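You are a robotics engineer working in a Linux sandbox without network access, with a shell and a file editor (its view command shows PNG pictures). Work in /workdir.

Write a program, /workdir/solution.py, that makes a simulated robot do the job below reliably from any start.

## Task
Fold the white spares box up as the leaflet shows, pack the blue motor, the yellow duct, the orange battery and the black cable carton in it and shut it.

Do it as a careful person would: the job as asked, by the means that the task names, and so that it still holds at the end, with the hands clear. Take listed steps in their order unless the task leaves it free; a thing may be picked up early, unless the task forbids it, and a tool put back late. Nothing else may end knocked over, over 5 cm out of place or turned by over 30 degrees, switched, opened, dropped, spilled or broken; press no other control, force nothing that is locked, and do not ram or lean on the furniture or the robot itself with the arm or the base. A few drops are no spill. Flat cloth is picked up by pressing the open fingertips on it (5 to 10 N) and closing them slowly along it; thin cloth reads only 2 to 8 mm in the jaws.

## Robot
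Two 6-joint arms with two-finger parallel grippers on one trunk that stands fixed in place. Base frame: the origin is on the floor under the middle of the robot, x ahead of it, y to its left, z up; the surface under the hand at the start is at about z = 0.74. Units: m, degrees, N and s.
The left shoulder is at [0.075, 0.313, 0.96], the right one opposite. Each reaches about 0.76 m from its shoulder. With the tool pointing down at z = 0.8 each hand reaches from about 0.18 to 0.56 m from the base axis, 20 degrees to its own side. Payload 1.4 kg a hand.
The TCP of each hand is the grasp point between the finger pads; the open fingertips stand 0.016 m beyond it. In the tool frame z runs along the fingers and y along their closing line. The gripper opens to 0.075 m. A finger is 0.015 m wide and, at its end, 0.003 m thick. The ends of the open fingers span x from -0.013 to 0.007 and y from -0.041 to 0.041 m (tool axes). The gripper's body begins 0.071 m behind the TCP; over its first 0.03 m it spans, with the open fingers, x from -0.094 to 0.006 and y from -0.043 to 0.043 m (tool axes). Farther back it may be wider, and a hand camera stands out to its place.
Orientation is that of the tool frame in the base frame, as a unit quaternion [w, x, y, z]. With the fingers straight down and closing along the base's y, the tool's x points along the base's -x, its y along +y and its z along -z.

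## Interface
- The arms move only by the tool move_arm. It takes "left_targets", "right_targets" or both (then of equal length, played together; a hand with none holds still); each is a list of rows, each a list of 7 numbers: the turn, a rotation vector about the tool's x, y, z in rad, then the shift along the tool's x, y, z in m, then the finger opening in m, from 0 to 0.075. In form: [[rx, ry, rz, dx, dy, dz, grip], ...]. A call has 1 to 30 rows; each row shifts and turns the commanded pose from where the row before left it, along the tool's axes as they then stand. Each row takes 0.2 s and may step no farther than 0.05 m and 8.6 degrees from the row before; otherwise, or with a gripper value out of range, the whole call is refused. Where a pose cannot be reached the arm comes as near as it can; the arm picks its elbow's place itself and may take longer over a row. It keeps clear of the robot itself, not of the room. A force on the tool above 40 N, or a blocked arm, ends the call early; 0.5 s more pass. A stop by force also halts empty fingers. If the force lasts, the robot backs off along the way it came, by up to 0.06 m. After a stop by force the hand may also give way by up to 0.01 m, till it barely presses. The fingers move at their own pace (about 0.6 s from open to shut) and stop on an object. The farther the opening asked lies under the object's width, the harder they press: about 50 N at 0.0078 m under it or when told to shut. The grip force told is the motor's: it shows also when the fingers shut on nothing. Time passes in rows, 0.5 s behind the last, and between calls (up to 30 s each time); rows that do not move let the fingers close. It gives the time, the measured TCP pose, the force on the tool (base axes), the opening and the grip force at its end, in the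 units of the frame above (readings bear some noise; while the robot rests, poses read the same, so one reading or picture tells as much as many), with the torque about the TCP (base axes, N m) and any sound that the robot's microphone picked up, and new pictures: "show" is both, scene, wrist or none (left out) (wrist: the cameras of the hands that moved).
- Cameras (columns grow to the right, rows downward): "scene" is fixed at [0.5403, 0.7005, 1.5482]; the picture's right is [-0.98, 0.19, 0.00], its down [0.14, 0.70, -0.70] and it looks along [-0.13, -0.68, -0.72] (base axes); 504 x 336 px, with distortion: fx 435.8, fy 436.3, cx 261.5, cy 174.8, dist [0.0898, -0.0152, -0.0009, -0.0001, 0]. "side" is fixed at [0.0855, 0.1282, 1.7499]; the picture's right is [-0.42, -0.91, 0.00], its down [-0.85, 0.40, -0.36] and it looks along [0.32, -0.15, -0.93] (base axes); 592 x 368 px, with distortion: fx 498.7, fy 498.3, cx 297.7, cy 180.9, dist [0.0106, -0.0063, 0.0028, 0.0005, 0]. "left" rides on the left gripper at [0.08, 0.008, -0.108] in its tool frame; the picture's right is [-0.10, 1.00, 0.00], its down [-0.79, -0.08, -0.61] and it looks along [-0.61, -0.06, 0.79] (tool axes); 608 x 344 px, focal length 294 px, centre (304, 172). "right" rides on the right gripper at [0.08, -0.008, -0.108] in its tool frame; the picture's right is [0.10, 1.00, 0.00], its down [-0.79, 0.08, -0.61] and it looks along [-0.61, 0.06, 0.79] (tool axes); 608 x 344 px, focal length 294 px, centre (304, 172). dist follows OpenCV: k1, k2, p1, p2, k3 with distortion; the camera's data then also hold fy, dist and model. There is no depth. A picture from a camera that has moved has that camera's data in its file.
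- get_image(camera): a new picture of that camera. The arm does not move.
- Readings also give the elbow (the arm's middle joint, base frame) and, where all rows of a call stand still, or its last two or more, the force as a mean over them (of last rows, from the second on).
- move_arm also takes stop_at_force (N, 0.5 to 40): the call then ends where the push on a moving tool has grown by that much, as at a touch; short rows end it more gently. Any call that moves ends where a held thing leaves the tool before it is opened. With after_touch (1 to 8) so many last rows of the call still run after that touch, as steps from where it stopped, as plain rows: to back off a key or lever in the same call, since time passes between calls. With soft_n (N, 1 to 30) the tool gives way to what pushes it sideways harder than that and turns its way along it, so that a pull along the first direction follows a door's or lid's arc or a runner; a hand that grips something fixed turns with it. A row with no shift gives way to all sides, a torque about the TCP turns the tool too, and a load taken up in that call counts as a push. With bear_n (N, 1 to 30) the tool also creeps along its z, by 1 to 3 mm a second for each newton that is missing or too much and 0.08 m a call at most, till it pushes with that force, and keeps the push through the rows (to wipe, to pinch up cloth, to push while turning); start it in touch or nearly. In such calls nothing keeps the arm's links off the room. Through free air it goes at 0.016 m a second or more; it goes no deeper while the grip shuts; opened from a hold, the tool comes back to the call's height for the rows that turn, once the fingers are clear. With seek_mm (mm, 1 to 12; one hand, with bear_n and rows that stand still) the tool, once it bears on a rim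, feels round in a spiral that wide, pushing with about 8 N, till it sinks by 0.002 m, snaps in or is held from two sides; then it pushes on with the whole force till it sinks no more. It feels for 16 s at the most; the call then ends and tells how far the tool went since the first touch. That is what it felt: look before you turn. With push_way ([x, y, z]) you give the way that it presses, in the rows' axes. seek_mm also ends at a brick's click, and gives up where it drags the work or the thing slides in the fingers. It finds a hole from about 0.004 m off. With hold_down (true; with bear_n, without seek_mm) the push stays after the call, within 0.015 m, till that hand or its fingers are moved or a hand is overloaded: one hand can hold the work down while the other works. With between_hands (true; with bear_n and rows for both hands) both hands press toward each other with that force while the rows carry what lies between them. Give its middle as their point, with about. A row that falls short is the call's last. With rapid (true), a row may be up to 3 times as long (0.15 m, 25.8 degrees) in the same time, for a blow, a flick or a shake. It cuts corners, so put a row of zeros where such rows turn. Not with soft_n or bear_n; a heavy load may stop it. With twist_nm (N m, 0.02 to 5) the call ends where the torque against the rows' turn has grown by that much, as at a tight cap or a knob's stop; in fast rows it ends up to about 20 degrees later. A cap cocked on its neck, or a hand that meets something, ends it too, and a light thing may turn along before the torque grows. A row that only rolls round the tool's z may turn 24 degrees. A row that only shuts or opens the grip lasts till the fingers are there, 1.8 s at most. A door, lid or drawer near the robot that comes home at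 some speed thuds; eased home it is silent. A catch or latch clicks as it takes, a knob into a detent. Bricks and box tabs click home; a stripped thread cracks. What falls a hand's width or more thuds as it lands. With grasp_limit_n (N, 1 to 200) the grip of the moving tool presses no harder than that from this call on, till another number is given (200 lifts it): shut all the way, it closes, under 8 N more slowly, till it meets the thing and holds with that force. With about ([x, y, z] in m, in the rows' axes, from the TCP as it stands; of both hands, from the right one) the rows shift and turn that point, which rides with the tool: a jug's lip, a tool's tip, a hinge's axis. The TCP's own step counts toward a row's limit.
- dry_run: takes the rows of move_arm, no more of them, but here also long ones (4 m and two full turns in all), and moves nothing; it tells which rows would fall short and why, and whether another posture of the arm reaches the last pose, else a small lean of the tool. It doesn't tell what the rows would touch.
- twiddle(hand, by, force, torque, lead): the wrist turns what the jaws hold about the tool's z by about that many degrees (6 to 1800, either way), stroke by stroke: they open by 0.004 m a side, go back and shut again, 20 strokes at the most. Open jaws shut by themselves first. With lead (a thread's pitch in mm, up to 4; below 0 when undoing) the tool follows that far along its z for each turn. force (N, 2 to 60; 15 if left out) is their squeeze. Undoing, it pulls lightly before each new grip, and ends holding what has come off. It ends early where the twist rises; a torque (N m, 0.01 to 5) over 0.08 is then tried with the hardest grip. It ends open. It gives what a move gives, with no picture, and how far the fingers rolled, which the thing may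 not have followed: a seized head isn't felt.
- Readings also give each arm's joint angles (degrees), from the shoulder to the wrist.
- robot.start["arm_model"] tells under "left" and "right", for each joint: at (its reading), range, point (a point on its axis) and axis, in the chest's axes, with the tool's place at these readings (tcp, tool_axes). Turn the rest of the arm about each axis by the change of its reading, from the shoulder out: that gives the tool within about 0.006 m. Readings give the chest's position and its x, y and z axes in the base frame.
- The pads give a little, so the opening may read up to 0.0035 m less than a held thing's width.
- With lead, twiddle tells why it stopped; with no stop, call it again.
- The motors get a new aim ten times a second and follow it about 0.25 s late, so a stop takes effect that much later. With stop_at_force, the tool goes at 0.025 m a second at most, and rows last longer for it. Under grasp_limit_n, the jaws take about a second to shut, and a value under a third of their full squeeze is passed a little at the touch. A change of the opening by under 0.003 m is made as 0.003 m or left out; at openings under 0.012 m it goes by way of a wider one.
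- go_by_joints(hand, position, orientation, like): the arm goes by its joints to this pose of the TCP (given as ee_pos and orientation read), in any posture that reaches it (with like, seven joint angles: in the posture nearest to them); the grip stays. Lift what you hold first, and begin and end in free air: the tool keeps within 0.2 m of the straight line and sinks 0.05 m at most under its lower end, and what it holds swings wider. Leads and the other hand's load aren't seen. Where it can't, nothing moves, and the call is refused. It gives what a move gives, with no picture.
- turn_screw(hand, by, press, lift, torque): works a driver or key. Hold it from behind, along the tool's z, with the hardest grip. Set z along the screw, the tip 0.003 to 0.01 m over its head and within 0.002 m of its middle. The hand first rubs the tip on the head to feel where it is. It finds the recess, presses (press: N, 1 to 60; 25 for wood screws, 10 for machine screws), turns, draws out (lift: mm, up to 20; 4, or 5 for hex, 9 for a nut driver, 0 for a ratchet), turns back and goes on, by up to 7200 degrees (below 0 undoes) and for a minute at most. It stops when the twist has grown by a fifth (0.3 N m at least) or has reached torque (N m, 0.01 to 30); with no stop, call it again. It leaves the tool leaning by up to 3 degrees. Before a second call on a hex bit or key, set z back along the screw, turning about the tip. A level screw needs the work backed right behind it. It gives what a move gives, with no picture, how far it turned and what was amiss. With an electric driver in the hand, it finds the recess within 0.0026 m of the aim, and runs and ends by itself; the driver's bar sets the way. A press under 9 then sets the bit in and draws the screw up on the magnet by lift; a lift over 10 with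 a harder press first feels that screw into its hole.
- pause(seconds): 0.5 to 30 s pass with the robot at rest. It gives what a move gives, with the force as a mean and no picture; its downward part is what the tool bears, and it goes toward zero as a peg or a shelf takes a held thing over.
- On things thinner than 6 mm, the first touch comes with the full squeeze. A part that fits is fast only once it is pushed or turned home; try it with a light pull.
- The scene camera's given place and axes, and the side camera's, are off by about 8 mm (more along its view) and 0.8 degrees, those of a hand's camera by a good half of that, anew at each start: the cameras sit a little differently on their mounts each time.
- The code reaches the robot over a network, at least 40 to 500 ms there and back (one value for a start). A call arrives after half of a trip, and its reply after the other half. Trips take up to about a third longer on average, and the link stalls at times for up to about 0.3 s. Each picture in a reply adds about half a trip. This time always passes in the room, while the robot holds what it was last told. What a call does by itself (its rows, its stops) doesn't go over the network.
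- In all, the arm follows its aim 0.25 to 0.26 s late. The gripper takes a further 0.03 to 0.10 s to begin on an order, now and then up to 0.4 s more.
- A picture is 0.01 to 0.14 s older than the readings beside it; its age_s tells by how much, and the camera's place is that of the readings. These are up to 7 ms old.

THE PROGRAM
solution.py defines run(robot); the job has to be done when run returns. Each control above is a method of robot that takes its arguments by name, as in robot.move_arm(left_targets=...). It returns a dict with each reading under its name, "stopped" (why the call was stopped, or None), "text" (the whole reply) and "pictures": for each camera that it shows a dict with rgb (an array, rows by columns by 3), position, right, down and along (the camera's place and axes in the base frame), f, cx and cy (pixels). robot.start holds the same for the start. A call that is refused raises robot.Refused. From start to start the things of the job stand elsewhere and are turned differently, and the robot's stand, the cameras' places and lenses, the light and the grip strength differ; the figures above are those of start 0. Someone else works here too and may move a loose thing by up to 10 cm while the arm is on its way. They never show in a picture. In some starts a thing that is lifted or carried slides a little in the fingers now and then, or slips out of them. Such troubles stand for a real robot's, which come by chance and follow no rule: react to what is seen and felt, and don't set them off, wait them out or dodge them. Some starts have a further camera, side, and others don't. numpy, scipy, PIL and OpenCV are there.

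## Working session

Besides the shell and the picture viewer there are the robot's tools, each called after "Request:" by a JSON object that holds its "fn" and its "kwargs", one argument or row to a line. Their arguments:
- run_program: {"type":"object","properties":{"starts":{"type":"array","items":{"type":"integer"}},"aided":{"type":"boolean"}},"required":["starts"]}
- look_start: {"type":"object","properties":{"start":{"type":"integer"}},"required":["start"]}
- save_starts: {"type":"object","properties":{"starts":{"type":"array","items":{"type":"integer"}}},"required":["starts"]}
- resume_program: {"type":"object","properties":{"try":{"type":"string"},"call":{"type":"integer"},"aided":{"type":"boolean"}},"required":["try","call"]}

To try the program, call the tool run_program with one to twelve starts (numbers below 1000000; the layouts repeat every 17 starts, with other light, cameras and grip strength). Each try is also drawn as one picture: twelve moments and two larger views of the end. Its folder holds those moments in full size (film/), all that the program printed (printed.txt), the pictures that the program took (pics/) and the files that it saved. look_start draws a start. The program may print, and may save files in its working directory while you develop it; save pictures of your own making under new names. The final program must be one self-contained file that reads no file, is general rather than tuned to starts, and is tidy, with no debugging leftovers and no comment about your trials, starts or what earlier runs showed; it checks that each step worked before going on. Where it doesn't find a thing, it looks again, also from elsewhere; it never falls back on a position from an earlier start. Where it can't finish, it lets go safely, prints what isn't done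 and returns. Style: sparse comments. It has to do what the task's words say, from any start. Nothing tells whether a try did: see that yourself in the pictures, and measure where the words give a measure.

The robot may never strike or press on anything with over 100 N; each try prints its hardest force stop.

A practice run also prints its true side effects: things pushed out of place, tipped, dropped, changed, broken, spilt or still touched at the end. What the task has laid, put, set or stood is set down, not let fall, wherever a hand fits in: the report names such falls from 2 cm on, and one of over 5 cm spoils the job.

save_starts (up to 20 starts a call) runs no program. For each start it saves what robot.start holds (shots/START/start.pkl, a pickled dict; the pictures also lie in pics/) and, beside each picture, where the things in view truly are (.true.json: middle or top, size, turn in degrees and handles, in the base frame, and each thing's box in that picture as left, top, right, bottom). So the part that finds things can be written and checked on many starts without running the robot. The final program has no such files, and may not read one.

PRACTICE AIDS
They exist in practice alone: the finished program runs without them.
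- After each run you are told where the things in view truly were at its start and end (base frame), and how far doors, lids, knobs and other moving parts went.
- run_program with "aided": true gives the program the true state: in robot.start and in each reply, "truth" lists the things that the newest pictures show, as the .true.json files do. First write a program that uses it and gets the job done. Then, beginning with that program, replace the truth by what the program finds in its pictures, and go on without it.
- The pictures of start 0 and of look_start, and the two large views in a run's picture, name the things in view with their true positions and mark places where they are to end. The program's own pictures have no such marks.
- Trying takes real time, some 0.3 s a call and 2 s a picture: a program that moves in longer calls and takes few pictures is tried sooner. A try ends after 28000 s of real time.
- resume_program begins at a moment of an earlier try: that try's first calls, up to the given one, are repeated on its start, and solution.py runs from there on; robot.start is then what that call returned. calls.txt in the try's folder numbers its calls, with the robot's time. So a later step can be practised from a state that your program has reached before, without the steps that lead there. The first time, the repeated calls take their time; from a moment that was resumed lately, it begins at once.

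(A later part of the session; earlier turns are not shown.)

```bash
cd /workdir && cat src/f_survey.py
```

```text
# ---- finding the blank, and learning from it where the cameras and the fingertips truly lie ----

HAND_ERROR = np.array([1, 1, 1, 3.5, 1.2, 2, 12, 10, 6, 0.3, 0.4, 0.1, 4, 4, 5, 0.5, 0.5, 0.5])
EYE_ERROR = np.array([8, 8, 12, 0.8, 0.8, 0.8])
PEEPS = [(-40, 90, 190, -30, 20, 0), (0, 150, 120, 0, 10, -30), (20, 70, 130, -80, 10, 0), (-30, 10, 150, -60, 30, 15),
         (-10, 80, 120, 50, 0, -10), (30, 130, 110, -100, 30, 0), (-20, -20, 130, -15, 5, -10), (50, 60, 170, -20, 30, 0)]


def slid(box, x):
    return box.moved(box.pose @ shift(x[0], x[1], 0) @ turn(Z, x[2]))


def find_blank(views):
    """The flat blank as each fixed camera has it, if any shows it."""
    found = []
    for view in views:
        for box in search([view], Box(spot(400, 0)), range(0, 360, 5))[:3]:
            x, _ = refine([view], lambda x: (slid(box, x), [view.eye]), np.zeros(3), np.array([10., 10, 5]), (6, 4, 2))
            found.append((support(view, slid(box, x))[1].sum(), slid(box, x)))
    score, box = max(found, key=lambda pair: pair[0])
    return box if score > 110 else None


def fingertips(views):
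    """The pixels of the two open fingertips, which stand still in the hand's pictures."""
    bright = cv2.GaussianBlur(np.max([view.rgb.max(2) for view in views], axis=0), (0, 0), 0.6)
    tips = []
    for u, v in views[0].pixels(at(views[0].hand.pose(views[0].q), OPEN_TIPS)).astype(int):
        window = cv2.resize(bright[v - 30:v + 40, u - 35:u + 35], None, fx=8, fy=8)
        dark = window < (np.percentile(window[-150:], 10) + np.median(window[:100])) / 2
        labels = cv2.connectedComponents(np.uint8(dark))[1]
        rows, columns = np.nonzero(labels == np.bincount(labels[-1][dark[-1]], minlength=2).argmax())
        end = (rows > rows.min() + 8) & (rows < rows.min() + 32)
        tips.append(((columns[end].mean() + 0.5) / 8 + u - 35.5, rows.min() / 8 + v - 30.5))
    return np.array(tips)


OPEN_TIPS = np.array([(9.5, -39, 0), (9.5, 39, 0)])


def lined_up(view, box):
    """The camera's pose, tilted and panned so that the blank lies near its edges in the picture."""
    found = edges(view, box)
    shifts = np.array(list(np.ndindex(21, 21))) * 5. - 50
    uv = found.uv + shifts[:, None]
    inside, outside = (view.sample(view.white, uv + s * found.normals) for s in (-5, 5))
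    u, v = shifts[np.nan_to_num((inside - outside) / (inside + 20)).clip(-0.2, 0.3).sum(1).argmax()]
    return view.eye @ turn(np.array([v, -u, 0]) / view.focal[0], np.degrees(1))


def calibrate(rig, views, blank):
    told, shares = dict(rig.eyes), {rig.left: slice(3, 21), rig.right: slice(21, 39)}
    own = {hand: [view for view in views if view.hand is hand] for hand in rig.hands}
    tips = {hand: fingertips(own[hand]) for hand in rig.hands}

    def model(x):
        for hand, share in shares.items():
            hand.correct(x[share])
        rig.eyes = {name: eye @ nudge(error) for (name, eye), error in zip(told.items(), x[39:].reshape(-1, 6))}
        return slid(blank, x), [view.hand.eye(view.q) if view.hand else rig.eyes[view.name] for view in used]

    def tip_misses():
        return np.ravel([2 * (own[hand][0].pixels(OPEN_TIPS, hand.camera) - tips[hand]) for hand in rig.hands])

    sigma = np.r_[20, 20, 3, HAND_ERROR, HAND_ERROR, np.tile(EYE_ERROR, len(told))]
    used = [view for view in views if not view.hand]
    x, _ = refine(used, model, np.zeros(len(sigma)), sigma, (14, 10, 6, 3, 2), tip_misses)
    box = slid(blank, x)
    for hand, share in shares.items():
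        for view in own[hand]:
            start = lined_up(view, box)
            refine([view], lambda e: (box, [start @ nudge(e)]), np.zeros(6), np.array([15., 15, 15, 3, 3, 3]), (16, 10, 6, 3))
        weights = [max(support(view, box)[1].sum(), 0) / 100 for view in own[hand]]

        def off(errors):
            hand.correct(errors)
            gone = [inv(view.eye) @ hand.eye(view.q) for view in own[hand]]
            return np.r_[np.ravel([w * np.r_[T[:3, 3] / 4, spin(T)] for T, w in zip(gone, weights)]), errors / HAND_ERROR / 2]

        x[share] = least_squares(off, np.zeros(18), loss='cauchy').x
    used = views
    x, _ = refine(used, model, x, sigma, (8, 5, 3, 2, 2), tip_misses)
    rig.box = slid(blank, x)
    for hand in rig.hands:
        hand.goal = Way(hand.pose(), hand.grip)
    for view in views:
        view.hide()
    return x


def wide(hand):
    return Way(tool((240, 480 * hand.side, 950), 0, 10), 75)


def survey(rig):
    views = [rig.view(name, rig.robot.start['pictures'][name]) for name in rig.eyes]
    for out in (0, 110):
        rig.travel({h: shift(0, out * h.side, 0) @ wide(h).pose for h in rig.hands})
        views += [rig.view(name) for name in rig.eyes]
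        blank = find_blank(views)
        if blank:
            break
    rig.expect(blank, 'the flat box is not to be seen')
    middle = np.clip(at(blank.pose, (0, 45, 0)), (330, -60, TABLE), (410, 60, TABLE))
    for hand in rig.hands:
        for x, y, z, yaw, lean, roll in PEEPS:
            pose = tool(middle + (x, y * hand.side, z), yaw * hand.side, lean, roll * hand.side)
            rig.travel({hand: Way(hand.pose(hand.nearest(pose)), 75), rig.other(hand): wide(rig.other(hand))})
            rig.pause(0.5)
            views.append(rig.view(hand.name))
        views += [rig.view(name) for name in rig.eyes]
    SURVEY(rig, views)
    calibrate(rig, views, blank)
    rig.room = Room(views, rig.box)
    for name in reversed(KINDS):
        rig.parts[name] = find_part(rig, views, name) or seek(rig, name)
    rig.room = Room(views, rig.box, rig.parts.values())


def seek(rig, name):
    """Looks for a part from more places."""
    for x, y in ((330, 300), (330, -300), (460, 250), (460, -250), (300, 120), (300, -120), (280, 420), (280, -420)):
        hand = rig.left if y > 0 else rig.right
        rig.travel({hand: hand.pose(hand.nearest(tool((x, y, TABLE + 210), 0, 10))), rig.other(hand): wide(rig.other(hand))})
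        rig.pause(0.5)
        part = find_part(rig, [rig.view(camera) for camera in (*rig.eyes, hand.name)], name)
        if part:
            return part
    raise Trouble(f'the {name} is not to be seen')


# ---- seeing how the box stands ----

SPANS = {'side': (0, 110), 'ear': (-60, 120), 'wall': (0, 100), 'top': (0, 90), 'lid': (-5, 100), 'wing': (0, 110), 'flap': (-40, 110)}
SPRUNG = [dict(zip(names, angles)) for names, states in ((TOP, [(52, 52, 65), (52, 52, 30), (53, 55, -15), (51, 36, 55), (38, 12, 55)]),
                                                         (FRONT, [(20, 2, 0), (50, 20, 3), (50, 50, 55), (89, 82, 97)])) for angles in states]
LOOKOUTS = [(-60, 230, 165, -25, 15, -12), (-90, 280, 200, -30, 15, -12), (-90, 340, 240, -35, 20, -15), (-90, 420, 240, -45, 25, -15)]


def lookout(rig, hand, first):
    for x, y, z, yaw, lean, roll in LOOKOUTS[first:]:
        place = (np.clip(rig.box.pose[0, 3] + x, 285, 380), y * hand.side + rig.box.pose[1, 3].clip(-40, 40), TABLE + z)
        q = hand.nearest(tool(place, yaw * hand.side, lean, roll * hand.side))
        if rig.clearance({hand: (q, 0), rig.other(hand): (rig.other(hand).joints(wide(rig.other(hand)).pose), 0)}) > 40:
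            break
    return Way(hand.pose(q), 0)


def credit(views, box):
    """For each panel, how many of its edges the pictures bear out, less those that they gainsay, and how many they show."""
    panels, marks = map(np.concatenate, zip(*(support(view, box, 2) for view in views)))
    return np.bincount(panels, marks, len(NAMES)), np.bincount(panels, minlength=len(NAMES))


def borne_out(views, box):
    marks, counts = credit(views, box)
    return marks.sum() / (counts.sum() + 20)


def fitted_box(rig, views, box, radii):
    """The box, moved and bent to fit the pictures."""
    eyes = [view.hand.eye(view.q) if view.hand else rig.eyes[view.name] for view in views]
    loose = [8 if name in rig.doubt else 0.1 if name in rig.fixed else 1.5 for name in box.angles]
    sigma = np.r_[12, 12, 4, loose, np.tile([0.5, 0.5, 0.5, 0.1, 0.1, 0.1], len(views))]

    def model(x):
        bent = box.bent({name: angle + more for (name, angle), more in zip(box.angles.items(), x[3:])})
        return slid(bent, x), [eye @ nudge(error) for eye, error in zip(eyes, x[17:].reshape(-1, 6))]

    return model(refine(views, model, np.zeros(len(sigma)), sigma, radii)[0])[0]


def sighted(rig, views, guess):
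    """The box that fits the pictures best, beginning from a guess, and the share of its edges that they bear out."""
    box = fitted_box(rig, views, guess, (9, 5, 3))
    for name in rig.doubt:
        marks, counts = credit(views, box)
        if marks[NAMES.index(name)] < 0.75 * counts[NAMES.index(name)] + 2:
            bent = [box.bent({name: angle}) for angle in range(*SPANS[name.split()[-1]], 5)]
            best = max(bent, key=lambda box: credit(views, box)[0].sum())
            box = max(box, fitted_box(rig, views, best, (5, 3)), key=lambda box: credit(views, box)[0].sum())
    box = fitted_box(rig, views, box, (2,))
    return box, borne_out(views, box)


def seen_box(rig, views, guess):
    """The same from more guesses: folds may have sprung back, and the box may have been moved."""
    curled = {name for name in ('lid', 'wall top') if name in rig.doubt and guess.angles[name] > 40}
    guesses = [guess] + [guess.bent(angles) for angles in SPRUNG if curled & set(angles)]
    found = [sighted(rig, views, guess) for guess in guesses]
    for guess in guesses:
        if max(share for _, share in found) < 0.6:
            found += [sighted(rig, views, rough) for rough in search(views, guess, where(guess.pose)[2] + np.arange(-60, 61, 5))[:2]]
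    return max(found, key=lambda pair: pair[1])


def approach(rig, ends):
    """Takes hands to where their work begins, and sees that nobody has moved the box meanwhile."""
    rig.travel(ends)
    if not rig.rehearsing and 'moved' not in rig.failed:
        views = [rig.view(name) for name in (*rig.eyes, *(hand.name for hand in ends))]
        PEEKED(rig, views)
        box = fitted_box(rig, views, rig.box, (7, 4, 2))
        x, y, yaw = where(inv(rig.box.pose) @ box.pose)
        if np.hypot(x, y) > 6.5 or abs(yaw) > 2.5 or borne_out(views, box) < 0.1:
            rig.failed = rig.failed + ['moved']
            raise Trouble('the box is not where it was')


def look(rig):
    if rig.rehearsing:
        rig.doubt = ()
        return
    found = []
    for first in (0, 2):
        rig.travel({hand: lookout(rig, hand, first) for hand in rig.hands})
        rig.pause(0.5)
        views = [rig.view(name) for name in (*rig.eyes, 'left', 'right')]
        found.append(seen_box(rig, views, rig.box))
        found[-1] = LOOKED(rig, views, rig.box, *found[-1]), found[-1][1]
        if found[-1][1] > 0.45:
            break
        rig.doubt = [name for name in NAMES[1:] if name not in rig.fixed]
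    box, share = max(found, key=lambda pair: pair[1])
    rig.expect(share > 0.25, 'the box cannot be made out')
    rig.box, rig.doubt = box, ()
    for name in rig.parts:
        rig.parts[name] = find_part(rig, views, name) or rig.parts[name]
```

```bash
cd /workdir && sed -n 1,310p src/g_skills.py
```

```text
# ---- grips and presses ----

def opposite(name):
    return name.replace('left', 'right') if 'left' in name else name.replace('right', 'left')


def ears(side):
    return side.replace('side', 'front ear'), side.replace('side', 'back ear')


def moment(name, angle):
    """What it takes to bend a crease, in N mm."""
    length = {'side': 112, 'ear': 36, 'wing': 96, 'flap': 183}[name.split()[-1]]
    return length * np.interp(angle, [0, 15, 90], [0, 1.1, 1.4])


def fingers(crease, slant, place, gap=0, force=np.zeros(3), offset=0):
    """Fingers that close across a crease and slant toward it; the point so far outward of their middle lies at place."""
    flip = 1 if crease[0, 0] < 0 else -1
    R = (crease @ turn(X, -slant))[:3, :3] @ np.diag([flip, -flip, -1])
    arm = -flip * offset * R[:, 1]
    return Way(frame(R, place - arm), gap, force, np.cross(arm, force))


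def felt(hand, frame_, offset=0):
    """Where that point of the fingers has got to, in a crease's frame."""
    out = np.sign(hand.pose()[:3, 1] @ frame_[:3, 1])
    return at(inv(frame_), hand.touch((0, out * offset, 0)))


def close_in(rig, hand, way):
    rig.move({hand: [way]}, 180)
    rig.settle(hand)


def lift(rig, *hands, height=70):
    rig.move({h: [Way(h.goal.pose), up(h.goal, height)] for h in hands}, 200)


def press(rig, presses, force):
    rig.move({h: [up(way, 8)] for h, way in presses.items()}, 160)
    rig.move({h: [way, way._replace(force=-5 * Z)] for h, way in presses.items()}, 22)
    rig.move({h: [way._replace(force=-force * Z)] for h, way in presses.items()}, 80)
    PRESSED(rig, presses)


def work(rig, hand, ways, speed):
    """Moves one hand while the other, pressing the box down, leans against its push."""
    held = rig.other(hand).goal
    rig.move({hand: ways, rig.other(hand): [held._replace(force=held.force * Z - 0.7 * way.force * [1, 1, 0]) for way in ways]}, speed)


def wall_grip(box, name, flip, lean=0, along=0):
    crease = box.crease(name) @ shift(0, 0, 3.4 * (name == 'front wall'))
    return crease @ frame(np.array([[flip, 0, 0], [0, 0, -1], [0, flip, 0]]), (along, 19, 0)) @ turn(Y, -lean)


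def pinch(rig, hand, pose, thickness):
    close_in(rig, hand, up(pose, 28))
    rig.move({hand: [pose]}, 100)
    tips = np.vstack(hand.body()[:2])
    rig.need((rig.box.distance(tips[:, :3], set(NAMES) - set(BACK_EARS)) - tips[:, 3]).min() / 15 + 9 * (not rig.rehearsing), 'an ear is in the way')
    rig.squeeze(hand, 0)
    rig.expect(-1.2 < hand.gap - thickness < 2.5, 'the fingers missed the wall')


def hold_front(rig, start):
    """The right hand takes the rolled wall, while the left goes to where it starts."""
    grip = wall_grip(rig.box, 'front wall', 1)
    approach(rig, {rig.left: start, rig.right: up(grip, 55, 28)})
    pinch(rig, rig.right, grip, 8.5)
    return grip


def lean_in(rig, hand, side):
    """A side stays as it is left, within some degrees; leaning out, it would lift its ears."""
    crease = rig.box.crease(side)
    rig.move({hand: [crease @ turn(X, 96 - rig.box.angles[side]) @ inv(crease) @ hand.goal.pose]}, 60)
    rig.box = rig.box.bent({side: 91})


def release(rig, hand):
    pose = hand.goal.pose
    rig.move({hand: [Way(pose), Way(pose, 24), up(pose, 55, 24)]}, 160)


# ---- moving the box ----

def stand(rig, pose):
    """Takes the box to stand there, if there is room."""
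    rim = np.c_[rig.box.rim()[::2], np.zeros(len(RIM[::2]))]
    before = rig.room_round(rim)
    rig.box = rig.box.moved(pose)
    rim[:, :3] = rig.box.rim()[::2]
    rig.need(rig.room_round(rim) / np.clip(before, 1, 15) + 0.2 * (before < 3), 'the box would touch something')
    rig.need(rig.room.bears(pose[:3, 3], 55), 'the box would hang off the table')


def trail(start, end, share, bow):
    return [shift(bow * sin(180 * t), 0, 0) @ blend(start, end, t) for t in np.linspace(0, share, 9)[1:]]


def shove(rig, poses, spread, lean):
    """Slides the flat blank under a fingertip of each hand; they creep on the card, so they go farther than it is to go."""
    start, half = rig.box.pose, poses[3]
    points = np.array([(x, y, CARD) for x in range(-110, 111, 10) for y in range(-120, 201, 10)])
    points = points[(panel_at(points[:, None] + 28 * AROUND) >= 0).all(1)]
    points = at(half, points[np.all([rig.room.bears(at(pose, points), 15) for pose in (start, *poses)], 0)])
    rig.need(len(points) > 1, 'the box hangs off the table')
    places = {h: min(points, key=lambda p: np.linalg.norm(p[:2] - (370, half[1, 3] / 2 + spread * h.side))) for h in rig.hands}
    middle = at(inv(half), sum(places.values()) / 2)
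    leads = [shift(1.2 * at(pose - start, middle)) @ start @ turn(Z, 1.4 * spin(inv(start) @ pose)[2], middle) for pose in (start, *poses)]
    grips = {h: inv(leads[4]) @ tool(place + 0.08 * lean * Z, -45 * h.side, lean) for h, place in places.items()}

    def drag(before, after):
        ahead = unit((after - before)[:3, 3])
        return Way(shift(8 * ahead) @ after, 0, 2.2 * ahead - 5 * Z)

    approach(rig, {h: up(start @ grip, 70, 0) for h, grip in grips.items()})
    press(rig, {h: Way(start @ grip) for h, grip in grips.items()}, 5)
    for pose in poses:
        stand(rig, pose)
    rig.move({h: [drag(a @ grip, b @ grip) for a, b in zip(leads, leads[1:])] for h, grip in grips.items()}, 100)
    rig.move({h: [Way(h.pose(), 0, -3 * Z), up(h.pose(), 70)] for h in rig.hands}, 160)


def swing(rig, poses, hand, name, flip, lean):
    """Draws the box along by a wall that stands."""
    grip = wall_grip(rig.box, name, flip, lean)
    approach(rig, {hand: up(grip, 55, 28), rig.other(hand): wide(rig.other(hand))})
    pinch(rig, hand, grip, 2 if name in SIDES else 8.5)
    haul(rig, hand, poses)
    rig.settle(hand)
    if name in SIDES:
        lean_in(rig, hand, name)
    release(rig, hand)


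def haul(rig, hand, poses, torque=np.zeros(3)):
    grip = inv(rig.box.pose) @ hand.goal.pose
    for some in [[pose] for pose in poses] if rig.rehearsing else [poses]:
        stand(rig, some[-1])
        rig.move({hand: [Way(pose @ grip, 0, 0 * Z, torque) for pose in some]}, 110)


def swings(rig, poses, walls):
    return [(poses, hand, name, flip, lean) for lean in (15, 30, 0, 40) for hand in rig.hands for name in walls for flip in (1, -1)]


def mover(rig, station):
    """A skill and a way to bring the box to a station, or a part of the way there."""
    start, angles = rig.box.pose, rig.box.angles
    walls = ['front wall'] if angles['front wall'] > 80 else [name for name in SIDES if angles[name] > 70]
    most = 1 if walls else min(1, 34 / (abs(spin(inv(start) @ station)[2]) + 1), 90 / np.linalg.norm((station - start)[:3, 3] + 1))
    for share in (most, 0.6 * most, 0.35 * most):
        for bow in (0, -40, 40):
            poses = trail(start, station, share, bow)
            if rig.rehearse(lambda rig: [stand(rig, pose) for pose in poses])[0]:
                ways = swings(rig, poses, walls) or [(poses, spread, lean) for lean in (0, 10, 20) for spread in (150, 120, 90)]
                how = rig.choose(swing if walls else shove, ways)
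                if how:
                    return swing if walls else shove, how
                break
    return None


# ---- folding ----

def tipped(box, name, angle):
    """The box's pose when it is tipped about a panel's crease."""
    crease = box.hinge(name)
    return crease @ turn(X, -angle) @ inv(crease) @ box.pose


def prise_side(rig, name):
    """Holds a side flap down and tips the rest of the blank up by the far edge, which leaves the flap a little raised."""
    crease, far = rig.box.hinge(name), rig.box.hinge(opposite(name))
    hand, holder, hold = rig.facing(far), rig.facing(crease), fingers(crease, 15, at(crease, (0, 21, 1.5)))

    hooked = rig.box.angles[opposite(name)] >= 5
    out, firm = (34, 1.5) if hooked else (41.5, 5)

    def way(angle, out, height, inward=0, across=0, down=0):
        edge = far @ turn(X, angle, (0, -203, 0))
        for slant in np.arange(12, 60, 2) + hooked * (16 + angle / 2):
            way = fingers(edge, slant, at(edge, (0, out, height)), 30, edge[:3, :3] @ (0, -inward, across) - down * Z, 15)
            if hand.joints(way.pose)[3] < LIMITS[3, 1] - 6:
                return way
        return way

    rims = np.vstack([rig.box.moved(tipped(rig.box, name, angle)).rim() for angle in (12, 22, 35)])
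    rig.need(from_trunk(rims).min() / 12, 'the blank would meet the trunk')
    approach(rig, {hand: up(way(0, 50, 0), 65), holder: up(hold, 65)})
    rig.doubt = SIDES
    press(rig, {holder: hold}, 20)
    close_in(rig, hand, way(0, 50, 6))
    rig.move({hand: [way(0, 50, -1.5), way(0, 49, -1.5, down=5)]}, 25)
    height = felt(hand, far, 15)[2]
    work(rig, hand, [way(0, out, height, firm + 1, 0, 2)], 20)
    NOTE(rig, 'edge', felt(hand, far, 15), height)
    for angles in ((2,), (5,), (9, 13), (20, 27, 35)):
        work(rig, hand, [way(angle, out, height, firm * (1 - angle / 120), 0.5) for angle in angles], 60)
    NOTE(rig, 'top', felt(hand, far @ turn(X, 35, (0, -203, 0)), 15))
    work(rig, hand, [way(angle, out, height, firm / 2) for angle in (25, 15, 5)] + [way(3, 54, height)], 100)
    lift(rig, hand, holder)
    rig.box = rig.box.bent({name: 9})


def tip_box(rig, name, wall, flip, lean, back):
    """Does the same for a panel by a wall that stands."""
    crease = rig.box.hinge(name)
    holder, hold = rig.facing(crease), fingers(crease, 35, at(crease, (20 * (name in FRONT), 25, 3)))
    hand = rig.other(holder)
    grip = shift(-back * crease[:3, 1]) @ wall_grip(rig.box, wall, flip, lean)
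    poses = [tipped(rig.box, name, angle) for angle in range(0, 46, 9)]
    approach(rig, {hand: up(grip, 55, 28), holder: up(hold, 65)})
    rig.doubt = FRONT + BACK_EARS if name in FRONT else SIDES
    pinch(rig, hand, grip, 2)
    press(rig, {holder: hold}, 20)
    haul(rig, hand, poses[1:], -250 * crease[:3, 0])
    haul(rig, hand, poses[4:2:-1])
    rig.move({holder: [hold, up(hold.pose @ shift(0, 0, -40), 50)]}, 200)
    haul(rig, hand, poses[2::-1])
    lean_in(rig, hand, wall)
    release(rig, hand)
    rig.box = rig.box.bent({name: 12})


def tips(name):
    return [(name, wall, flip, lean, back) for lean in (40, 30, 15, 0) for back in ((15, 3) if name in FRONT else (0,))
            for wall in SIDES if wall != name for flip in (1, -1)]


def raise_side(rig, name):
    """Card springs back, so the side is pushed far over and held there."""
    crease, far, start = rig.box.hinge(name), rig.box.hinge(opposite(name)), rig.box.angles[name]
    hand, holder, hold = rig.facing(crease), rig.facing(far), fingers(far, 25, at(far, (0, -52, 1.5)))

    def flat(out, height, inward=0, down=0):
        return fingers(crease, 32, at(crease, (0, out, height)), 30, -inward * crease[:3, 1] - down * Z, 15)

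    def arc(angle, load=1, back=0):
        flap, out = crease @ turn(X, angle), np.interp(angle, [15, 45], [32, 27])
        force = 0.9 * moment(name, angle) / np.interp(angle, [50, 70], [41, out]) + np.interp(angle, [130, 143, 156], [0, 7, 10])
        place = at(flap, (0, out + back, np.interp(angle, [90, 150], [-1.5, -3])))
        return fingers(crease, np.interp(angle, [45, 90], [32, 6]), place, 30, load * force * flap[:3, 2], 15)

    entry = flat(52, 7) if start < 25 else arc(start - 12, 0, 28)
    approach(rig, {hand: up(entry, 55), holder: up(hold, 65)})
    rig.doubt = [name, *ears(name)]
    press(rig, {holder: hold}, 24)
    close_in(rig, hand, entry)
    if start < 25:
        rig.move({hand: [flat(51, 0), flat(50, -1, 0, 4), flat(33, -1, 2, 2)]}, 25)
        NOTE(rig, 'scoop', felt(hand, crease, 15))
    else:
        rig.move({hand: [arc(start - 12, 0)]}, 60)
    work(rig, hand, [arc(angle) for angle in (15, 30, 45, 60, 75, 90, 105, 120, 132, 143, 150, 156) if angle > start - 10], 60)
    NOTE(rig, 'over', felt(hand, crease, 15))
    rig.pause(3)
    work(rig, hand, [arc(angle, (angle - 82) / 80) for angle in (130, 110, 92, 82)] + [up(arc(74, 0), 50)], 100)
    lift(rig, holder)
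    rig.box = rig.box.bent({name: 91} | dict.fromkeys(ears(name), -38))


def fold_sides(rig):
    for name in SIDES:
        if rig.box.angles[name] < 5:
            rig.do(tip_box, tips(name)) if rig.box.angles[opposite(name)] > 70 else rig.do(prise_side, [(name,)])
            look(rig)
            rig.expect(rig.box.angles[name] >= 5, f'the {name} still lies flat')
    for name in SIDES:
        if rig.box.angles[name] < 88:
            rig.do(raise_side, [(name,)])
            look(rig)


def turn_ear(rig, hand, name, also, lean):
    """Pinches the near ear and turns it with the wrist."""
    box, now = rig.box, rig.box.angles[name]

    def way(angle, gap=0, height=0, torque=0):
        ear = box.bent({name: angle}).crease(name)
        sense = np.sign(ear[2, 0])
        grip = ear @ frame(np.array([[0, 0, -sense], [-1, 0, 0], [0, sense, 0]]), (sense * (2 + height), 34 + 0.35 * lean, 0))
        return Way(grip @ turn(Y, -lean), gap, 0 * Z, torque * ear[:3, 0])

    def astride(angle, height):
        return Way(frame(way(angle).pose[:3, :3], way(now, 0, height).pose[:3, 3]), min(28 + 0.7 * (angle - now), 75))

    start = next((a for a in np.arange(now, now + 76, 2) if hand.slack(astride(a, 55)) > 5), now + 76)
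    also(astride(start, 55))
    close_in(rig, hand, astride(start, 25))
    rig.move({hand: [astride(start, 0), way(start, 22)]}, 80)
    rig.squeeze(hand, 0)
    NOTE(rig, 'ear', now, start, lean, hand.gap, felt(hand, box.bent({name: start}).crease(name)))
    rig.expect(0.8 < hand.gap < 5, f'the fingers missed the {name}')
    rig.move({hand: [way(a, 0, 0, moment(name, a)) for a in np.linspace(start, 158, 8)[1:]]}, 100)
    rig.pause(3)
    rig.move({hand: [way(a, 0, 0, 0.8 * (a - 88)) for a in (135, 112, 90)] + [way(90, 25), way(90, 25, 55)]}, 100)
    rig.box = box.bent({name: 88, PANELS[name].parent: 88})


def crimp_ear(rig, hand, name, also):
    """Sweeps the far ear round with one finger and squeezes it against its side."""
    side, now = PANELS[name].parent, rig.box.angles[name]
    hinge = rig.box.bent({side: 90}).hinge(name)
```

```bash
cd /workdir && sed -n 310,610p src/g_skills.py; cat dev/dbg.py dev/t.py
```

```text
    def way(inward, out, gap=46, height=0):
        return Way(tool(at(hinge, (0, out, inward - gap / 2)) + height * Z, heading(hinge[:3, 1])), gap)

    first = min(47 * sin(now), 16 * sin(now) / max(cos(now), 0.1), 42) - 18
    also(way(first, 24, 30, 55))
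    close_in(rig, hand, way(first, 24, 30, 25))
    rig.move({hand: [way(first, 24, 30), way(25, 24), way(25, -6), way(24, -12, 26.5), way(24, -20, 26.5)]}, 70)
    NOTE(rig, 'round', felt(hand, hinge))
    rig.move({hand: [way(8, -20, 9)]}, 30)
    rig.pause(2)
    NOTE(rig, 'crimp', hand.gap)
    rig.move({hand: [way(24, -20, 26), way(30, -8, 26), way(27, -2, 34), way(25, 8, 36), way(25, 8, 36, 55)]}, 50)
    rig.box = rig.box.bent({name: 93, side: 91})


def fold_ears(rig, side, lean):
    far = rig.box.hinge(opposite(side))
    holder, hold = rig.facing(far), fingers(far, 20, at(far, (0, -42, 1.5)))
    hand = rig.other(holder)

    def go(way):
        if holder.goal.force.any():
            return rig.travel({hand: way})
        approach(rig, {hand: way, holder: up(hold, 65)})
        press(rig, {holder: hold}, 22)

    rig.doubt = [side, *ears(side)]
    for name, skill in zip(sorted(ears(side), key=lambda name: rig.box.hinge(name)[0, 3]), (partial(turn_ear, lean=lean), crimp_ear)):
        if rig.box.angles[name] < 85:
            skill(rig, hand, name, go)
    lift(rig, holder)
    look(rig)
    straighten(rig, [side])


def straighten(rig, sides):
    for side in sides:
        how = rig.box.angles[side] < 87 and rig.choose(swing, swings(rig, [rig.box.pose], [side]))
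        if how:
            NOTE(rig, 'straighten', side)
            rig.attempt(swing, how)
            look(rig)


# wall's angle, curl of its top, place on the inner wall, slant, gap, push across, push inward, finger's thickness
ROLL = [(20, 5, 27, 35, 0, 1.5, 1.5, 3), (40, 15, 27, 35, 0, 2.5, 1, 3), (65, 15, 28, 32, 10, 2.8, 0.5, 3), (85, 15, 30, 30, 30, 3, 0, 3),
        (92, 30, 30, 28, 44, 5, 0, 3), (90, 55, 30, 28, 44, 7, 0, 3), (90, 80, 30, 25, 42, 7.5, 1, 1.5), (90, 105, 30, 12, 38, 7, 5, 0),
        (90, 125, 30, 0, 34, 6, 9, 0)]
ROLLED = dict(zip(FRONT, (89.4, 82, 97))) | dict.fromkeys(SIDES + FRONT_EARS, 90)


def roll_front(rig):
    """One finger raises the front wall and curls its end over, the other ends outside it; then both squeeze it home."""
    box, hand, holder = rig.box, rig.right, rig.left
    crease, back = box.hinge('front wall'), box.hinge('back wall')
    hold = fingers(back, 35, at(back, (-25, -44, 3)))

    def way(wall, curl, out, slant, gap, across=0, inward=0, thickness=3, height=-1.5):
        top = np.interp(curl, [0, 26, 103], [0, 13, 90])
        inner = box.bent(dict(zip(FRONT, (wall, top, curl - top)))).crease('inner wall')
        return fingers(crease, slant, at(inner, (0, out, height)), gap, across * inner[:3, 2] - inward * crease[:3, 1], -gap / 2 - thickness)

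    def astride(gap, height, down, out=1.5):
        return fingers(crease, 0, at(crease, (0, out, height - 1.5)), gap, -down * Z, gap / 2)._replace(torque=0 * Z)

    raised, curled = box.angles['front wall'], box.angles['wall top'] + box.angles['inner wall']
    entry = way(0, 0, 54, 35, 0, height=12) if raised < 35 else way(raised, curled, 27, 35, 0, height=-18)
    approach(rig, {hand: up(entry, 53), holder: up(hold, 65)})
    rig.doubt = FRONT + BACK_EARS
    press(rig, {holder: hold}, 24)
    close_in(rig, hand, entry)
    if raised < 35:
        rig.move({hand: [way(0, 0, 50, 35, 0, height=6), way(0, 0, 30, 35, 0, 0, 1, height=6)]}, 50)
    NOTE(rig, 'scoop', felt(hand, crease))
    rig.box, rig.heard = box.bent(dict(zip(FRONT, (52, 48, 12)))), 'click' * rig.rehearsing
    work(rig, hand, [way(max(wall, raised - 8), max(curl, curled - 8), *rest) for wall, curl, *rest in ROLL], 60)
    NOTE(rig, 'curl', felt(hand, crease), hand.gap)
    if felt(hand, crease)[2] > 38:
        rig.move({hand: [astride(44, 48, 2, 8), astride(40, 30, 8, 6)]}, 40)
        NOTE(rig, 'wide', felt(hand, crease))
    rig.move({hand: [astride(29, 14, 10)]}, 40)
    for down in (10, 14, 18):
        rig.move({hand: [astride(29, 4, down)]}, 40)
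        NOTE(rig, 'down', felt(hand, crease))
        rig.expect(felt(hand, crease)[2] < 28, 'the inner wall will not go down')
        if felt(hand, crease)[2] < 6.5:
            break
    rig.move({hand: [astride(29, 4, 3)]}, 100)
    rig.move({hand: [astride(9, 4, 3)._replace(grip=0)]}, 30)
    rig.squeeze(hand, 0)
    NOTE(rig, 'squeezed', felt(hand, crease), hand.gap)
    if 6 < hand.gap < 14 or rig.rehearsing:
        latch(rig, hand)
    rig.squeeze(hand, 24 if rig.box.angles['front wall'] > 80 else 60)
    lift(rig, hand, height=75)
    lift(rig, holder)


def latch(rig, hand):
    """A light grip drags the inner wall down till its tabs click into their slots."""
    seat = rig.box.pose @ tool((0, -55.5, 6))
    for grip in (15, 19, 12):
        rig.squeeze(hand, 20)
        rig.move({hand: [up(seat, 13, 20)]}, 60)
        rig.squeeze(hand, 0, grip)
        NOTE(rig, 'light', felt(hand, rig.box.pose), hand.gap)
        for down in (14, 21, 28):
            rig.move({hand: [Way(seat, 0, -down * Z)]}, 40)
            NOTE(rig, 'latch', felt(hand, rig.box.pose), hand.gap)
            if 'click' in rig.heard or felt(hand, seat)[2] > -1:
                break
        rig.move({hand: [Way(seat, 0, -3 * Z)]}, 100)
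        if 'click' in rig.heard:
            rig.box, rig.doubt, rig.fixed = rig.box.bent(ROLLED), BACK_EARS, ROLLED
            return


def fold_front(rig):
    if rig.box.angles['front wall'] < 7:
        rig.do(tip_box, tips('front wall'))
        look(rig)
        rig.expect(rig.box.angles['front wall'] >= 7, 'the front wall still lies flat')
    straighten(rig, SIDES)
    rig.do(roll_front)
    look(rig)


def tuck_ears(rig):
    """Pushes back ears in that have crept out over the back wall's crease, where they would jam it."""
    hand, crease = rig.left, rig.box.hinge('back wall')
    for name in BACK_EARS:
        if rig.box.angles[name] < 87:
            x = -70 if 'left' in name else 60
            outside, inside = (fingers(crease, 25, at(crease, (x, y, 18)), 0, force * crease[:3, 1]) for y, force in ((26, 0), (-24, -2)))
            rig.travel({hand: up(outside, 55)}) if rig.right.goal.grip == 0 and rig.right.goal.pose[2, 3] < TABLE + 30 else hold_front(rig, up(outside, 55))
            rig.doubt = BACK_EARS
            close_in(rig, hand, up(outside, 25))
            rig.move({hand: [outside, inside, outside, up(outside, 55)]}, 70)
            rig.box = rig.box.bent({name: 92})
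    release(rig, rig.right)
    look(rig)


def raise_lid(rig):
    """One hand lifts the box so that the other gets under the flap and swings the lid up."""
    if not bent(87, *BACK_EARS)(rig):
        return tuck_ears(rig)
    hand, holder, crease = rig.left, rig.right, rig.box.hinge('back wall')

    def way(angle, out, slant=40, across=0, inward=0, height=-1.5):
        lid = crease @ turn(X, angle)
        return fingers(crease, slant, at(lid, (0, out, height)), 0, lid[:3, :3] @ (0, -inward, across), -3)._replace(torque=0 * Z)

    grip = hold_front(rig, up(way(0, 200), 65))
    rig.doubt = TOP + BACK_EARS
    rig.move({holder: [up(grip, 28)]}, 100)
    close_in(rig, hand, way(0, 200, height=8))
    rig.move({hand: [way(0, 172, height=8), way(8, 172, 40, 0, 1)]}, 60)
    rig.move({holder: [up(grip, 5)]}, 100)
    rig.move({holder: [Way(grip, 0, -10 * Z)]}, 30)
    rig.move({hand: [way(a, 170 - 0.15 * max(a - 60, 0), 40 - 0.3 * max(a - 80, 0), 1.5, np.interp(a, [20, 60], [1, 0]))
                     for a in range(10, 111, 10)]}, 120)
    rig.pause(2)
    rig.move({hand: [way(a, 170) for a in (100, 80, 60, 50)] + [way(48, 215)]}, 160)
    rig.box = rig.box.bent({'back wall': 45, 'lid': 11})
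    release(rig, holder)
    look(rig)


def fold_wing(rig, name, slant):
    box, hand = rig.box, rig.left
    sense = 1 if 'left' in name else -1

    def way(angle, gap=0, torque=0, back=0):
        wing = box.bent({name: angle}).crease(name)
        grip = wing @ frame(np.array([[0, 0, -sense], [-1, 0, 0], [0, sense, 0]]), (25 * sense, 27, 0)) @ turn(Y, slant)
        return Way(grip @ shift(0, 0, -back), gap, 0 * Z, torque * wing[:3, 0])

    now = box.angles[name]
    start = next((a for a in np.arange(now, now + 28, 2) if min(hand.slack(way(a, 0, 0, back)) for back in (0, 50)) > 5), now + 28)
    rig.need(hand.slack(way(158)) / 5, 'the left hand cannot turn so far')
    grip = hold_front(rig, way(start, 50, 0, 50))
    rig.doubt = [*TOP, name]
    rig.move({rig.right: [Way(grip, 0, -10 * Z)]}, 60)
    close_in(rig, hand, way(start, 50, 0, 25))
    rig.move({hand: [way(start, 50), way(start, 8)]}, 80)
    rig.squeeze(hand, 0)
    rig.expect(0.8 < hand.gap < 5, f'the fingers missed the {name}')
    rig.move({hand: [way(a, 0, moment(name, a) * (1 + 0.05 * max(a - 140, 0)))
                     for a in (30, 45, 60, 80, 100, 120, 140, 150, 158) if a > start]}, 100)
    NOTE(rig, 'wing', hand.gap)
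    rig.pause(3)
    rig.move({hand: [way(a, 0, 1.8 * (a - 86)) for a in (135, 112, 90)] + [way(90, 16), way(90, 16, 0, 50)]}, 100)
    rig.box = box.bent({name: 90})
    release(rig, rig.right)
    look(rig)


def fold_flap(rig, lean):
    box, hand = rig.box, rig.left

    def way(angle, gap=0, torque=0, back=0):
        wall, lid = (np.interp(angle, [start, 70], [box.angles[name], end]) for name, end in zip(TOP, (33, -2)))
        flap = box.bent(dict(zip(TOP, (wall, lid, angle)))).crease('flap')
        grip = flap @ frame(np.array([[-1, 0, 0], [0, 0, -1], [0, -1, 0]]), (0, 14, 0)) @ turn(Y, -lean)
        return Way(grip @ shift(0, 0, -back), gap, 0 * Z, torque * flap[:3, 0])

    start = box.angles['flap']
    grip = hold_front(rig, way(start, 50, 0, 50))
    rig.doubt = TOP + WINGS
    rig.move({rig.right: [Way(grip, 0, -10 * Z)]}, 60)
    close_in(rig, hand, way(start, 50, 0, 30))
    rig.move({hand: [way(start, 50), way(start, 8)]}, 80)
    rig.squeeze(hand, 0)
    rig.expect(0.8 < hand.gap < 5, 'the fingers missed the flap')
    rig.move({hand: [way(a, 0, moment('flap', a)) for a in (0, 20, 40, 60, 80, 100, 112) if a > start + 5]}, 100)
    rig.move({hand: [way(a, 0, 4 * (a - 56)) for a in (94, 76, 58)] + [way(58, 40), way(58, 40, 0, 50)]}, 100)
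    rig.box = box.bent({'back wall': box.angles['back wall'] - 9, 'lid': box.angles['lid'] / 2 + 3, 'flap': 53})
    release(rig, rig.right)
    look(rig)


def tucked(box, ajar):
    """Whether the lid is no farther ajar than that; it springs open unless its flap is in."""
    wall, lid = box.angles['back wall'], box.angles['lid']
    return wall > 88 - ajar and wall + lid > 180 - ajar


# how far out from the front wall the guiding fingers go, and how hard they push
TUCKS = [(21, 0), (17, 0), (13, 0), (9, 1), (4, 2), (-10, 5), (-12, 7), (-14, 9), (-15, 11), (-16, 13), (-17, 15)]


def shut_lid(rig):
    """The left hand brings the lid over and presses it down; the flat of the right fingers guides the flap in behind the front wall."""
    box, hand, guide = rig.box, rig.left, rig.right
    back, front = box.hinge('back wall'), box.hinge('front wall')

    def on_lid(wall, angle, out, gap, slant, push=0, inward=0, off=0):
        lid = box.bent({'back wall': wall, 'lid': angle}).crease('lid')
        top = fingers(back, slant, at(lid, (0, out, -1.5 - off)), gap, push * lid[:3, 2], -gap / 2)
        rear = fingers(back, slant, 0 * Z, gap, -inward * back[:3, 1], gap / 2)
        return top._replace(force=top.force + rear.force, torque=top.torque + rear.torque)

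    def astride(ajar, push, inward=0, loose=0):
        slant = np.interp(ajar, [0, 10], [22, 34]) - loose
        return on_lid(90, 90 - ajar, 58, min((58 * cos(ajar) + 1.5 + loose) / cos(slant), 75), slant, push, inward)

    def fence(out, height, slant=10, inward=0):
        pose = front @ shift(0, out, height - 1.5) @ turn(X, -slant) @ frame(-np.array([Y, X, Z])) @ shift(-9.5, 0, 0)
        return Way(pose, 20, -inward * front[:3, 1])

    def ajar():
        _, y, z = felt(hand, back, -hand.gap / 2)
        return heading([-y, z - 42.6])

    def press_home():
        rig.move({hand: [astride(-2, 14, 0, 6)]}, 60)
        NOTE(rig, 'home', ajar())
        rig.move({hand: [astride(-2, 0, 0, 8), up(astride(-2, 0, 0, 10), 70)]}, 80)
        look(rig)

    wall, angle = box.angles['back wall'], box.angles['lid']
    if tucked(box, 16):
        approach(rig, {hand: up(astride(16, 0, 0, 10), 50), guide: wide(guide)})
        rig.doubt, rig.box = TOP, box.bent(dict.fromkeys(TOP, 90))
        rig.move({hand: [astride(16, 0, 0, 10), astride(8, 10, 0, 4)]}, 60)
        return press_home()
    out, over = np.interp(wall + angle, [60, 85], [92, 40]), max(26, angle + 4)
    entry = on_lid(wall, angle, out + 38, 0, 40, off=25)
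    approach(rig, {hand: up(entry, 30), guide: fence(16, 70, 25)})
    rig.doubt = TOP
    rig.move({hand: [entry, on_lid(wall, angle, out, 0, 40, off=15)], guide: [fence(16, 28, 25), fence(3, 28, 25)]}, 120)
    rig.box = box.bent({'back wall': 90, 'lid': 90, 'flap': 90})
    rig.move({hand: [on_lid(wall + (90 - wall) * t, angle + (over - angle) * t, out + (min(out, 72) - out) * t, 60 * t * t, 40, 1.5 * t)
                     for t in (0.35, 0.7, 1)] + [on_lid(90, max(over + 4, 48), 58, 75, min(30, 74 - over), 3.5), astride(28, 3, 0, 15)]}, 90)
    NOTE(rig, 'over', ajar())
    rig.expect(ajar() < 40, 'the lid will not come over')
    rig.move({guide: [fence(28, 28, 25), fence(28, 55, 25), fence(28, 55)], hand: [on_lid(90, 62, 58, 75, slant, 3) for slant in (22, 29, 35)]}, 120)
    rig.settle(guide)
    NOTE(rig, 'behind', ajar(), felt(hand, back, hand.gap / 2))
    rig.expect(felt(hand, back, hand.gap / 2)[2] < 39, 'a finger is caught on the hinge')
    height, angle = 55, 27
    for out, force in TUCKS:
        rig.move({guide: [fence(out, height, 8, force)], hand: [astride(angle - min(force / 2, 5), 3, 0.4 * force)]}, 40)
        _, y, z = at(inv(front), guide.touch((9.5, 0, 0)))
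        NOTE(rig, 'tuck', force, 'ajar', ajar(), angle, felt(hand, back, hand.gap / 2), 'fence', y, z, height)
        if y < -14:
            break
        height += np.clip(0.7 * (52.5 - z), -6, 6) * (abs(52.5 - z) > 3.5)
        angle = max(angle + np.clip(0.7 * (25.5 - ajar()), -5, 6) * (abs(25.5 - ajar()) > 3.5), 17)
    rig.expect(y < -11, 'the flap will not go in')
    rig.move({guide: [fence(-14, height - 1, 10, 0.7 * force)], hand: [astride(12, 15)]}, 60)
    rig.move({guide: [fence(-12, height + 7, 14, 3), fence(-6, 76, 14)], hand: [astride(10, 15), astride(8, 13)]}, 25)
    NOTE(rig, 'in', ajar())
    rig.move({guide: [fence(50, 85, 14)], hand: [astride(2, 14, 0, 4)]}, 60)
    press_home()

import pickle, os, sys, glob, time as _time
np.set_printoptions(precision=1, suppress=True, linewidth=200)
PARTS_ = ['left side', 'right side', 'left front ear', 'right front ear', 'left back ear', 'right back ear', 'front wall', 'wall top', 'inner wall', 'back wall', 'lid', 'left lid wing', 'right lid wing', 'lid flap']
MINE = {p: p.replace('lid wing', 'wing').replace('lid flap', 'flap') for p in PARTS_}
SHORT = dict(zip(MINE.values(), 'LS RS LF RF LB RB FW WT IW BW LID LW RW FL'.split()))
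TRUTH = {}; WHY = []; SCORES = {}; ROUGH = {}; STEPS = []; DBG = dict(calls=0, log=None, cheat=False)
def log(*a):
    if DBG['log'] is None: DBG['log'] = open('log.txt', 'w', buffering=1)
    print(*a, file=DBG['log'])
_print = print
def print(*a, file=None, **k):
    _print(*a, file=file, **k)
    if file is None: log('>>', *a)
def note(reply):
    for t in reply.get('truth') or []: TRUTH[t['name']] = dict(t, when=reply['time'])
def debug(rig):
    r = rig.reply; note(r)
    for line in r['text'].splitlines():
        if not re.match(r'(time|(left|right)_[a-z_ ]*|(left|right) joints allow[^:]*|chest \w+|stopped[^:]*|stops so far):', line) and 'mean' not in line[:60]: log('  !', r['time'], line[:260])
    if r['stopped']: log("  ! stopped", r['time'], r["stopped"][:120])
def angles():
    return {MINE[p]: TRUTH['white spares box ' + p]['now'] for p in PARTS_ if 'white spares box ' + p in TRUTH}
def true_box():
    b = TRUTH['white spares box']
    return Box(spot(b['centre'][0] * 1000, b['centre'][1] * 1000, b['yaw']), angles())
def pack_views(views):
    return [(v.name, v.picture, [(q, g) for h, q, g in v.arms]) for v in views]
def fmt(v):
    if isinstance(v, Hand): return v.name
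    if isinstance(v, (tuple, list)): return '(' + ' '.join(map(fmt, v)) + ')'
    if isinstance(v, (float, np.floating)): return f'{v:.2f}' if abs(v) <= 1 else f'{v:.1f}'
    return str(v)
def NOTE(rig, label, *values):
    if not rig.rehearsing: log(' ', rig.reply['time'], label, *map(fmt, values))
def PRESSED(rig, presses):
    if not rig.rehearsing: NOTE(rig, 'pressed', *[h.touch() - w.pose[:3, 3] for h, w in presses.items()])
class _P(pickle.Pickler):
    def persistent_id(s, o):
        if o is DBG.get('robot'): return 'robot'
        if isinstance(o, type) and globals().get(o.__name__) is o and o.__name__ in ('Rig', 'Hand', 'Way', 'Box', 'Room', 'Part', 'View'): return o.__name__
class _U(pickle.Unpickler):
    def persistent_load(s, k): return DBG.get('robot') if k == 'robot' else globals()[k]
def save(name, thing):
    with open(name, 'wb') as f: _P(f).dump(thing)
def load(name):
    with open(name, 'rb') as f: return _U(f).load()
def key(r): return '%07.1f_%d' % (r['time'], round(1e4 * sum(r['left_ee_pos']) + 3e4 * sum(r['right_ee_pos'])))
def SURVEY(rig, views):
    save('survey.pkl', dict(start=rig.robot.start, views=pack_views(views), truth=TRUTH))
def MARK(rig):
    if rig.stage:
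        save(f'state_{key(rig.reply)}.pkl', (rig, TRUTH))
        if DBG.get('stage') != rig.stage: log('==', rig.reply['time'], 'stage', rig.stage, JOB[rig.stage].what, '| cpu', round(_time.process_time()))
        if rig.stage == 1 and 'white spares box' in TRUTH and DBG.get('stage') != 1:
            DBG['gauge'] = rig.gauge = rig.box.pose @ inv(true_box().pose)
            log('  box', where(rig.box.pose), 'off', where(rig.box.pose) - where(true_box().pose), 'near/right', rig.room.near, rig.room.right, SCORES)
            for n, p in rig.parts.items():
                if n in TRUTH: log('  ', n, where(p.pose), 'off', p.pose[:2, 3] - at(rig.gauge, 1000 * np.array(TRUTH[n]['centre']))[:2], 0 if p.round else round(wrap(where(p.pose)[2] - TRUTH[n]['yaw'], 180)))
        DBG['stage'] = rig.stage
        if rig.stage >= DBG.get('stop', 99): raise SystemExit
def RESUMED(robot):
    DBG['robot'] = robot; note(robot.start)
    if robot.start['time'] > 0:
        rig, truth = load(min(sorted(glob.glob('/workdir/runs/*/state_*_*.pkl'))[::-1], key=lambda f: np.abs(np.array(f[:-4].split('_')[-2:], float) - np.array(key(robot.start).split('_'), float)) @ (20, 1))); TRUTH.update(truth); DBG['stage'] = -1; rig.fixed = getattr(rig, 'fixed', ROLLED if rig.stage > 5 else ())
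    else:
        rig = Rig(robot); rig.reply = robot.start
    return rig
def LOOKED(rig, views, guess, box, share):
    t = rig.reply['time']
    for v in views: note(dict(truth=getattr(v, 'truth', None), time=t))
    rig.swept = []
    save('look_%07.1f.pkl' % t, (rig, pack_views(views), guess, box, TRUTH))
    text = f'  {t} look {where(box.pose)} share {share:.2f}'
    if 'white spares box' in TRUTH and hasattr(rig, 'gauge'):
        true = true_box(); true = true.moved(rig.gauge @ true.pose); a = angles()
        fresh = lambda n: any(TRUTH.get('white spares box ' + p, {}).get('when', -9) >= t - 0.1 for p in PARTS_ if MINE[p] == n)
        text += f' off {where(inv(true.pose) @ box.pose)} ' + ' '.join(f'{SHORT[n]} {box.angles[n]:.0f}/{a.get(n, np.nan):.0f}' + '?' * (not fresh(n)) for n in box.angles if n in rig.doubt or abs(box.angles[n] - a.get(n, 0)) > 3)
        if DBG['cheat'] and (np.abs(where(inv(true.pose) @ box.pose)).max() > 4 or any(fresh(n) and abs(box.angles[n] - a[n]) > 4 for n in a)):
            box = (true if np.abs(where(inv(true.pose) @ box.pose)).max() > 4 else box).bent(box.angles | {n: a[n] for n in a if fresh(n)}); text += ' CHEAT'
    else:
        text += ' ' + ' '.join(f'{SHORT[n]} {box.angles[n]:.0f}' for n in box.angles if n in rig.doubt or abs(box.angles[n] - guess.angles[n]) > 3)
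    log(text)
    return box
def PEEKED(rig, views):
    t = rig.reply['time']; rig.swept = []
    save('peek_%07.1f.pkl' % t, (rig, pack_views(views), rig.box, rig.box, TRUTH))
    if 'white spares box' in TRUTH and hasattr(rig, 'gauge'):
        off = where(inv(rig.gauge @ true_box().pose) @ rig.box.pose)
        if np.abs(off).max() > 4: log('  ', t, 'PEEK box off', off)
_view = Rig.view
def _view_with_truth(self, name, picture=None):
    if picture is None:
        r = self.robot.get_image(camera=name); note(dict(r, time=self.reply['time'])); picture = r['pictures'][name]
    return _view(self, name, picture)
Rig.view = _view_with_truth
_run = run
def run(robot):
    try: _run(robot)
    except SystemExit: print('debug stop')
    except Exception:
        import traceback; log(traceback.format_exc()); raise
_debug, _send = debug, Rig.send
def debug(rig):
    _debug(rig)
    if DBG.get('trace'):
        a = angles(); b = TRUTH['white spares box']
        log('     ', rig.reply['time'], [round(1000 * v) for v in b['centre']], b['yaw'], b['tilt'], *[f'{SHORT[n]}={a[n]:.1f}' for n in NAMES if n in a and SHORT[n] in DBG['trace'].split() and TRUTH['white spares box ' + next(p for p in PARTS_ if MINE[p] == n)]['when'] == rig.reply['time']], *[h.push() for h in rig.hands if h.name in DBG['trace']])
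def _split_send(self, steps, jolts=0, **options):
    n = DBG.get('split') or 10 ** 6
    for i in range(0, len(steps), n): _send(self, steps[i:i + n], jolts, **options)
Rig.send = _split_send
_MARK = MARK
def MARK(rig):
    _MARK(rig); DBG['marks'] = DBG.get('marks', 0) + 1
    if DBG['marks'] > DBG.get('most', 999): raise SystemExit
def _traced(fn, what):
    def wrapped(rig, *a):
        if not rig.rehearsing: DBG.update(trace=what)
        try: fn(rig, *a)
        finally:
            if not rig.rehearsing: DBG.update(trace='')
    wrapped.__name__ = fn.__name__
    return wrapped
roll_front = _traced(roll_front, 'LS RS LF RF FW WT IW right')
shut_lid = _traced(shut_lid, 'LB RB BW LID LW RW FL left right')
JOB[-1] = JOB[-1]._replace(skill=shut_lid)
```

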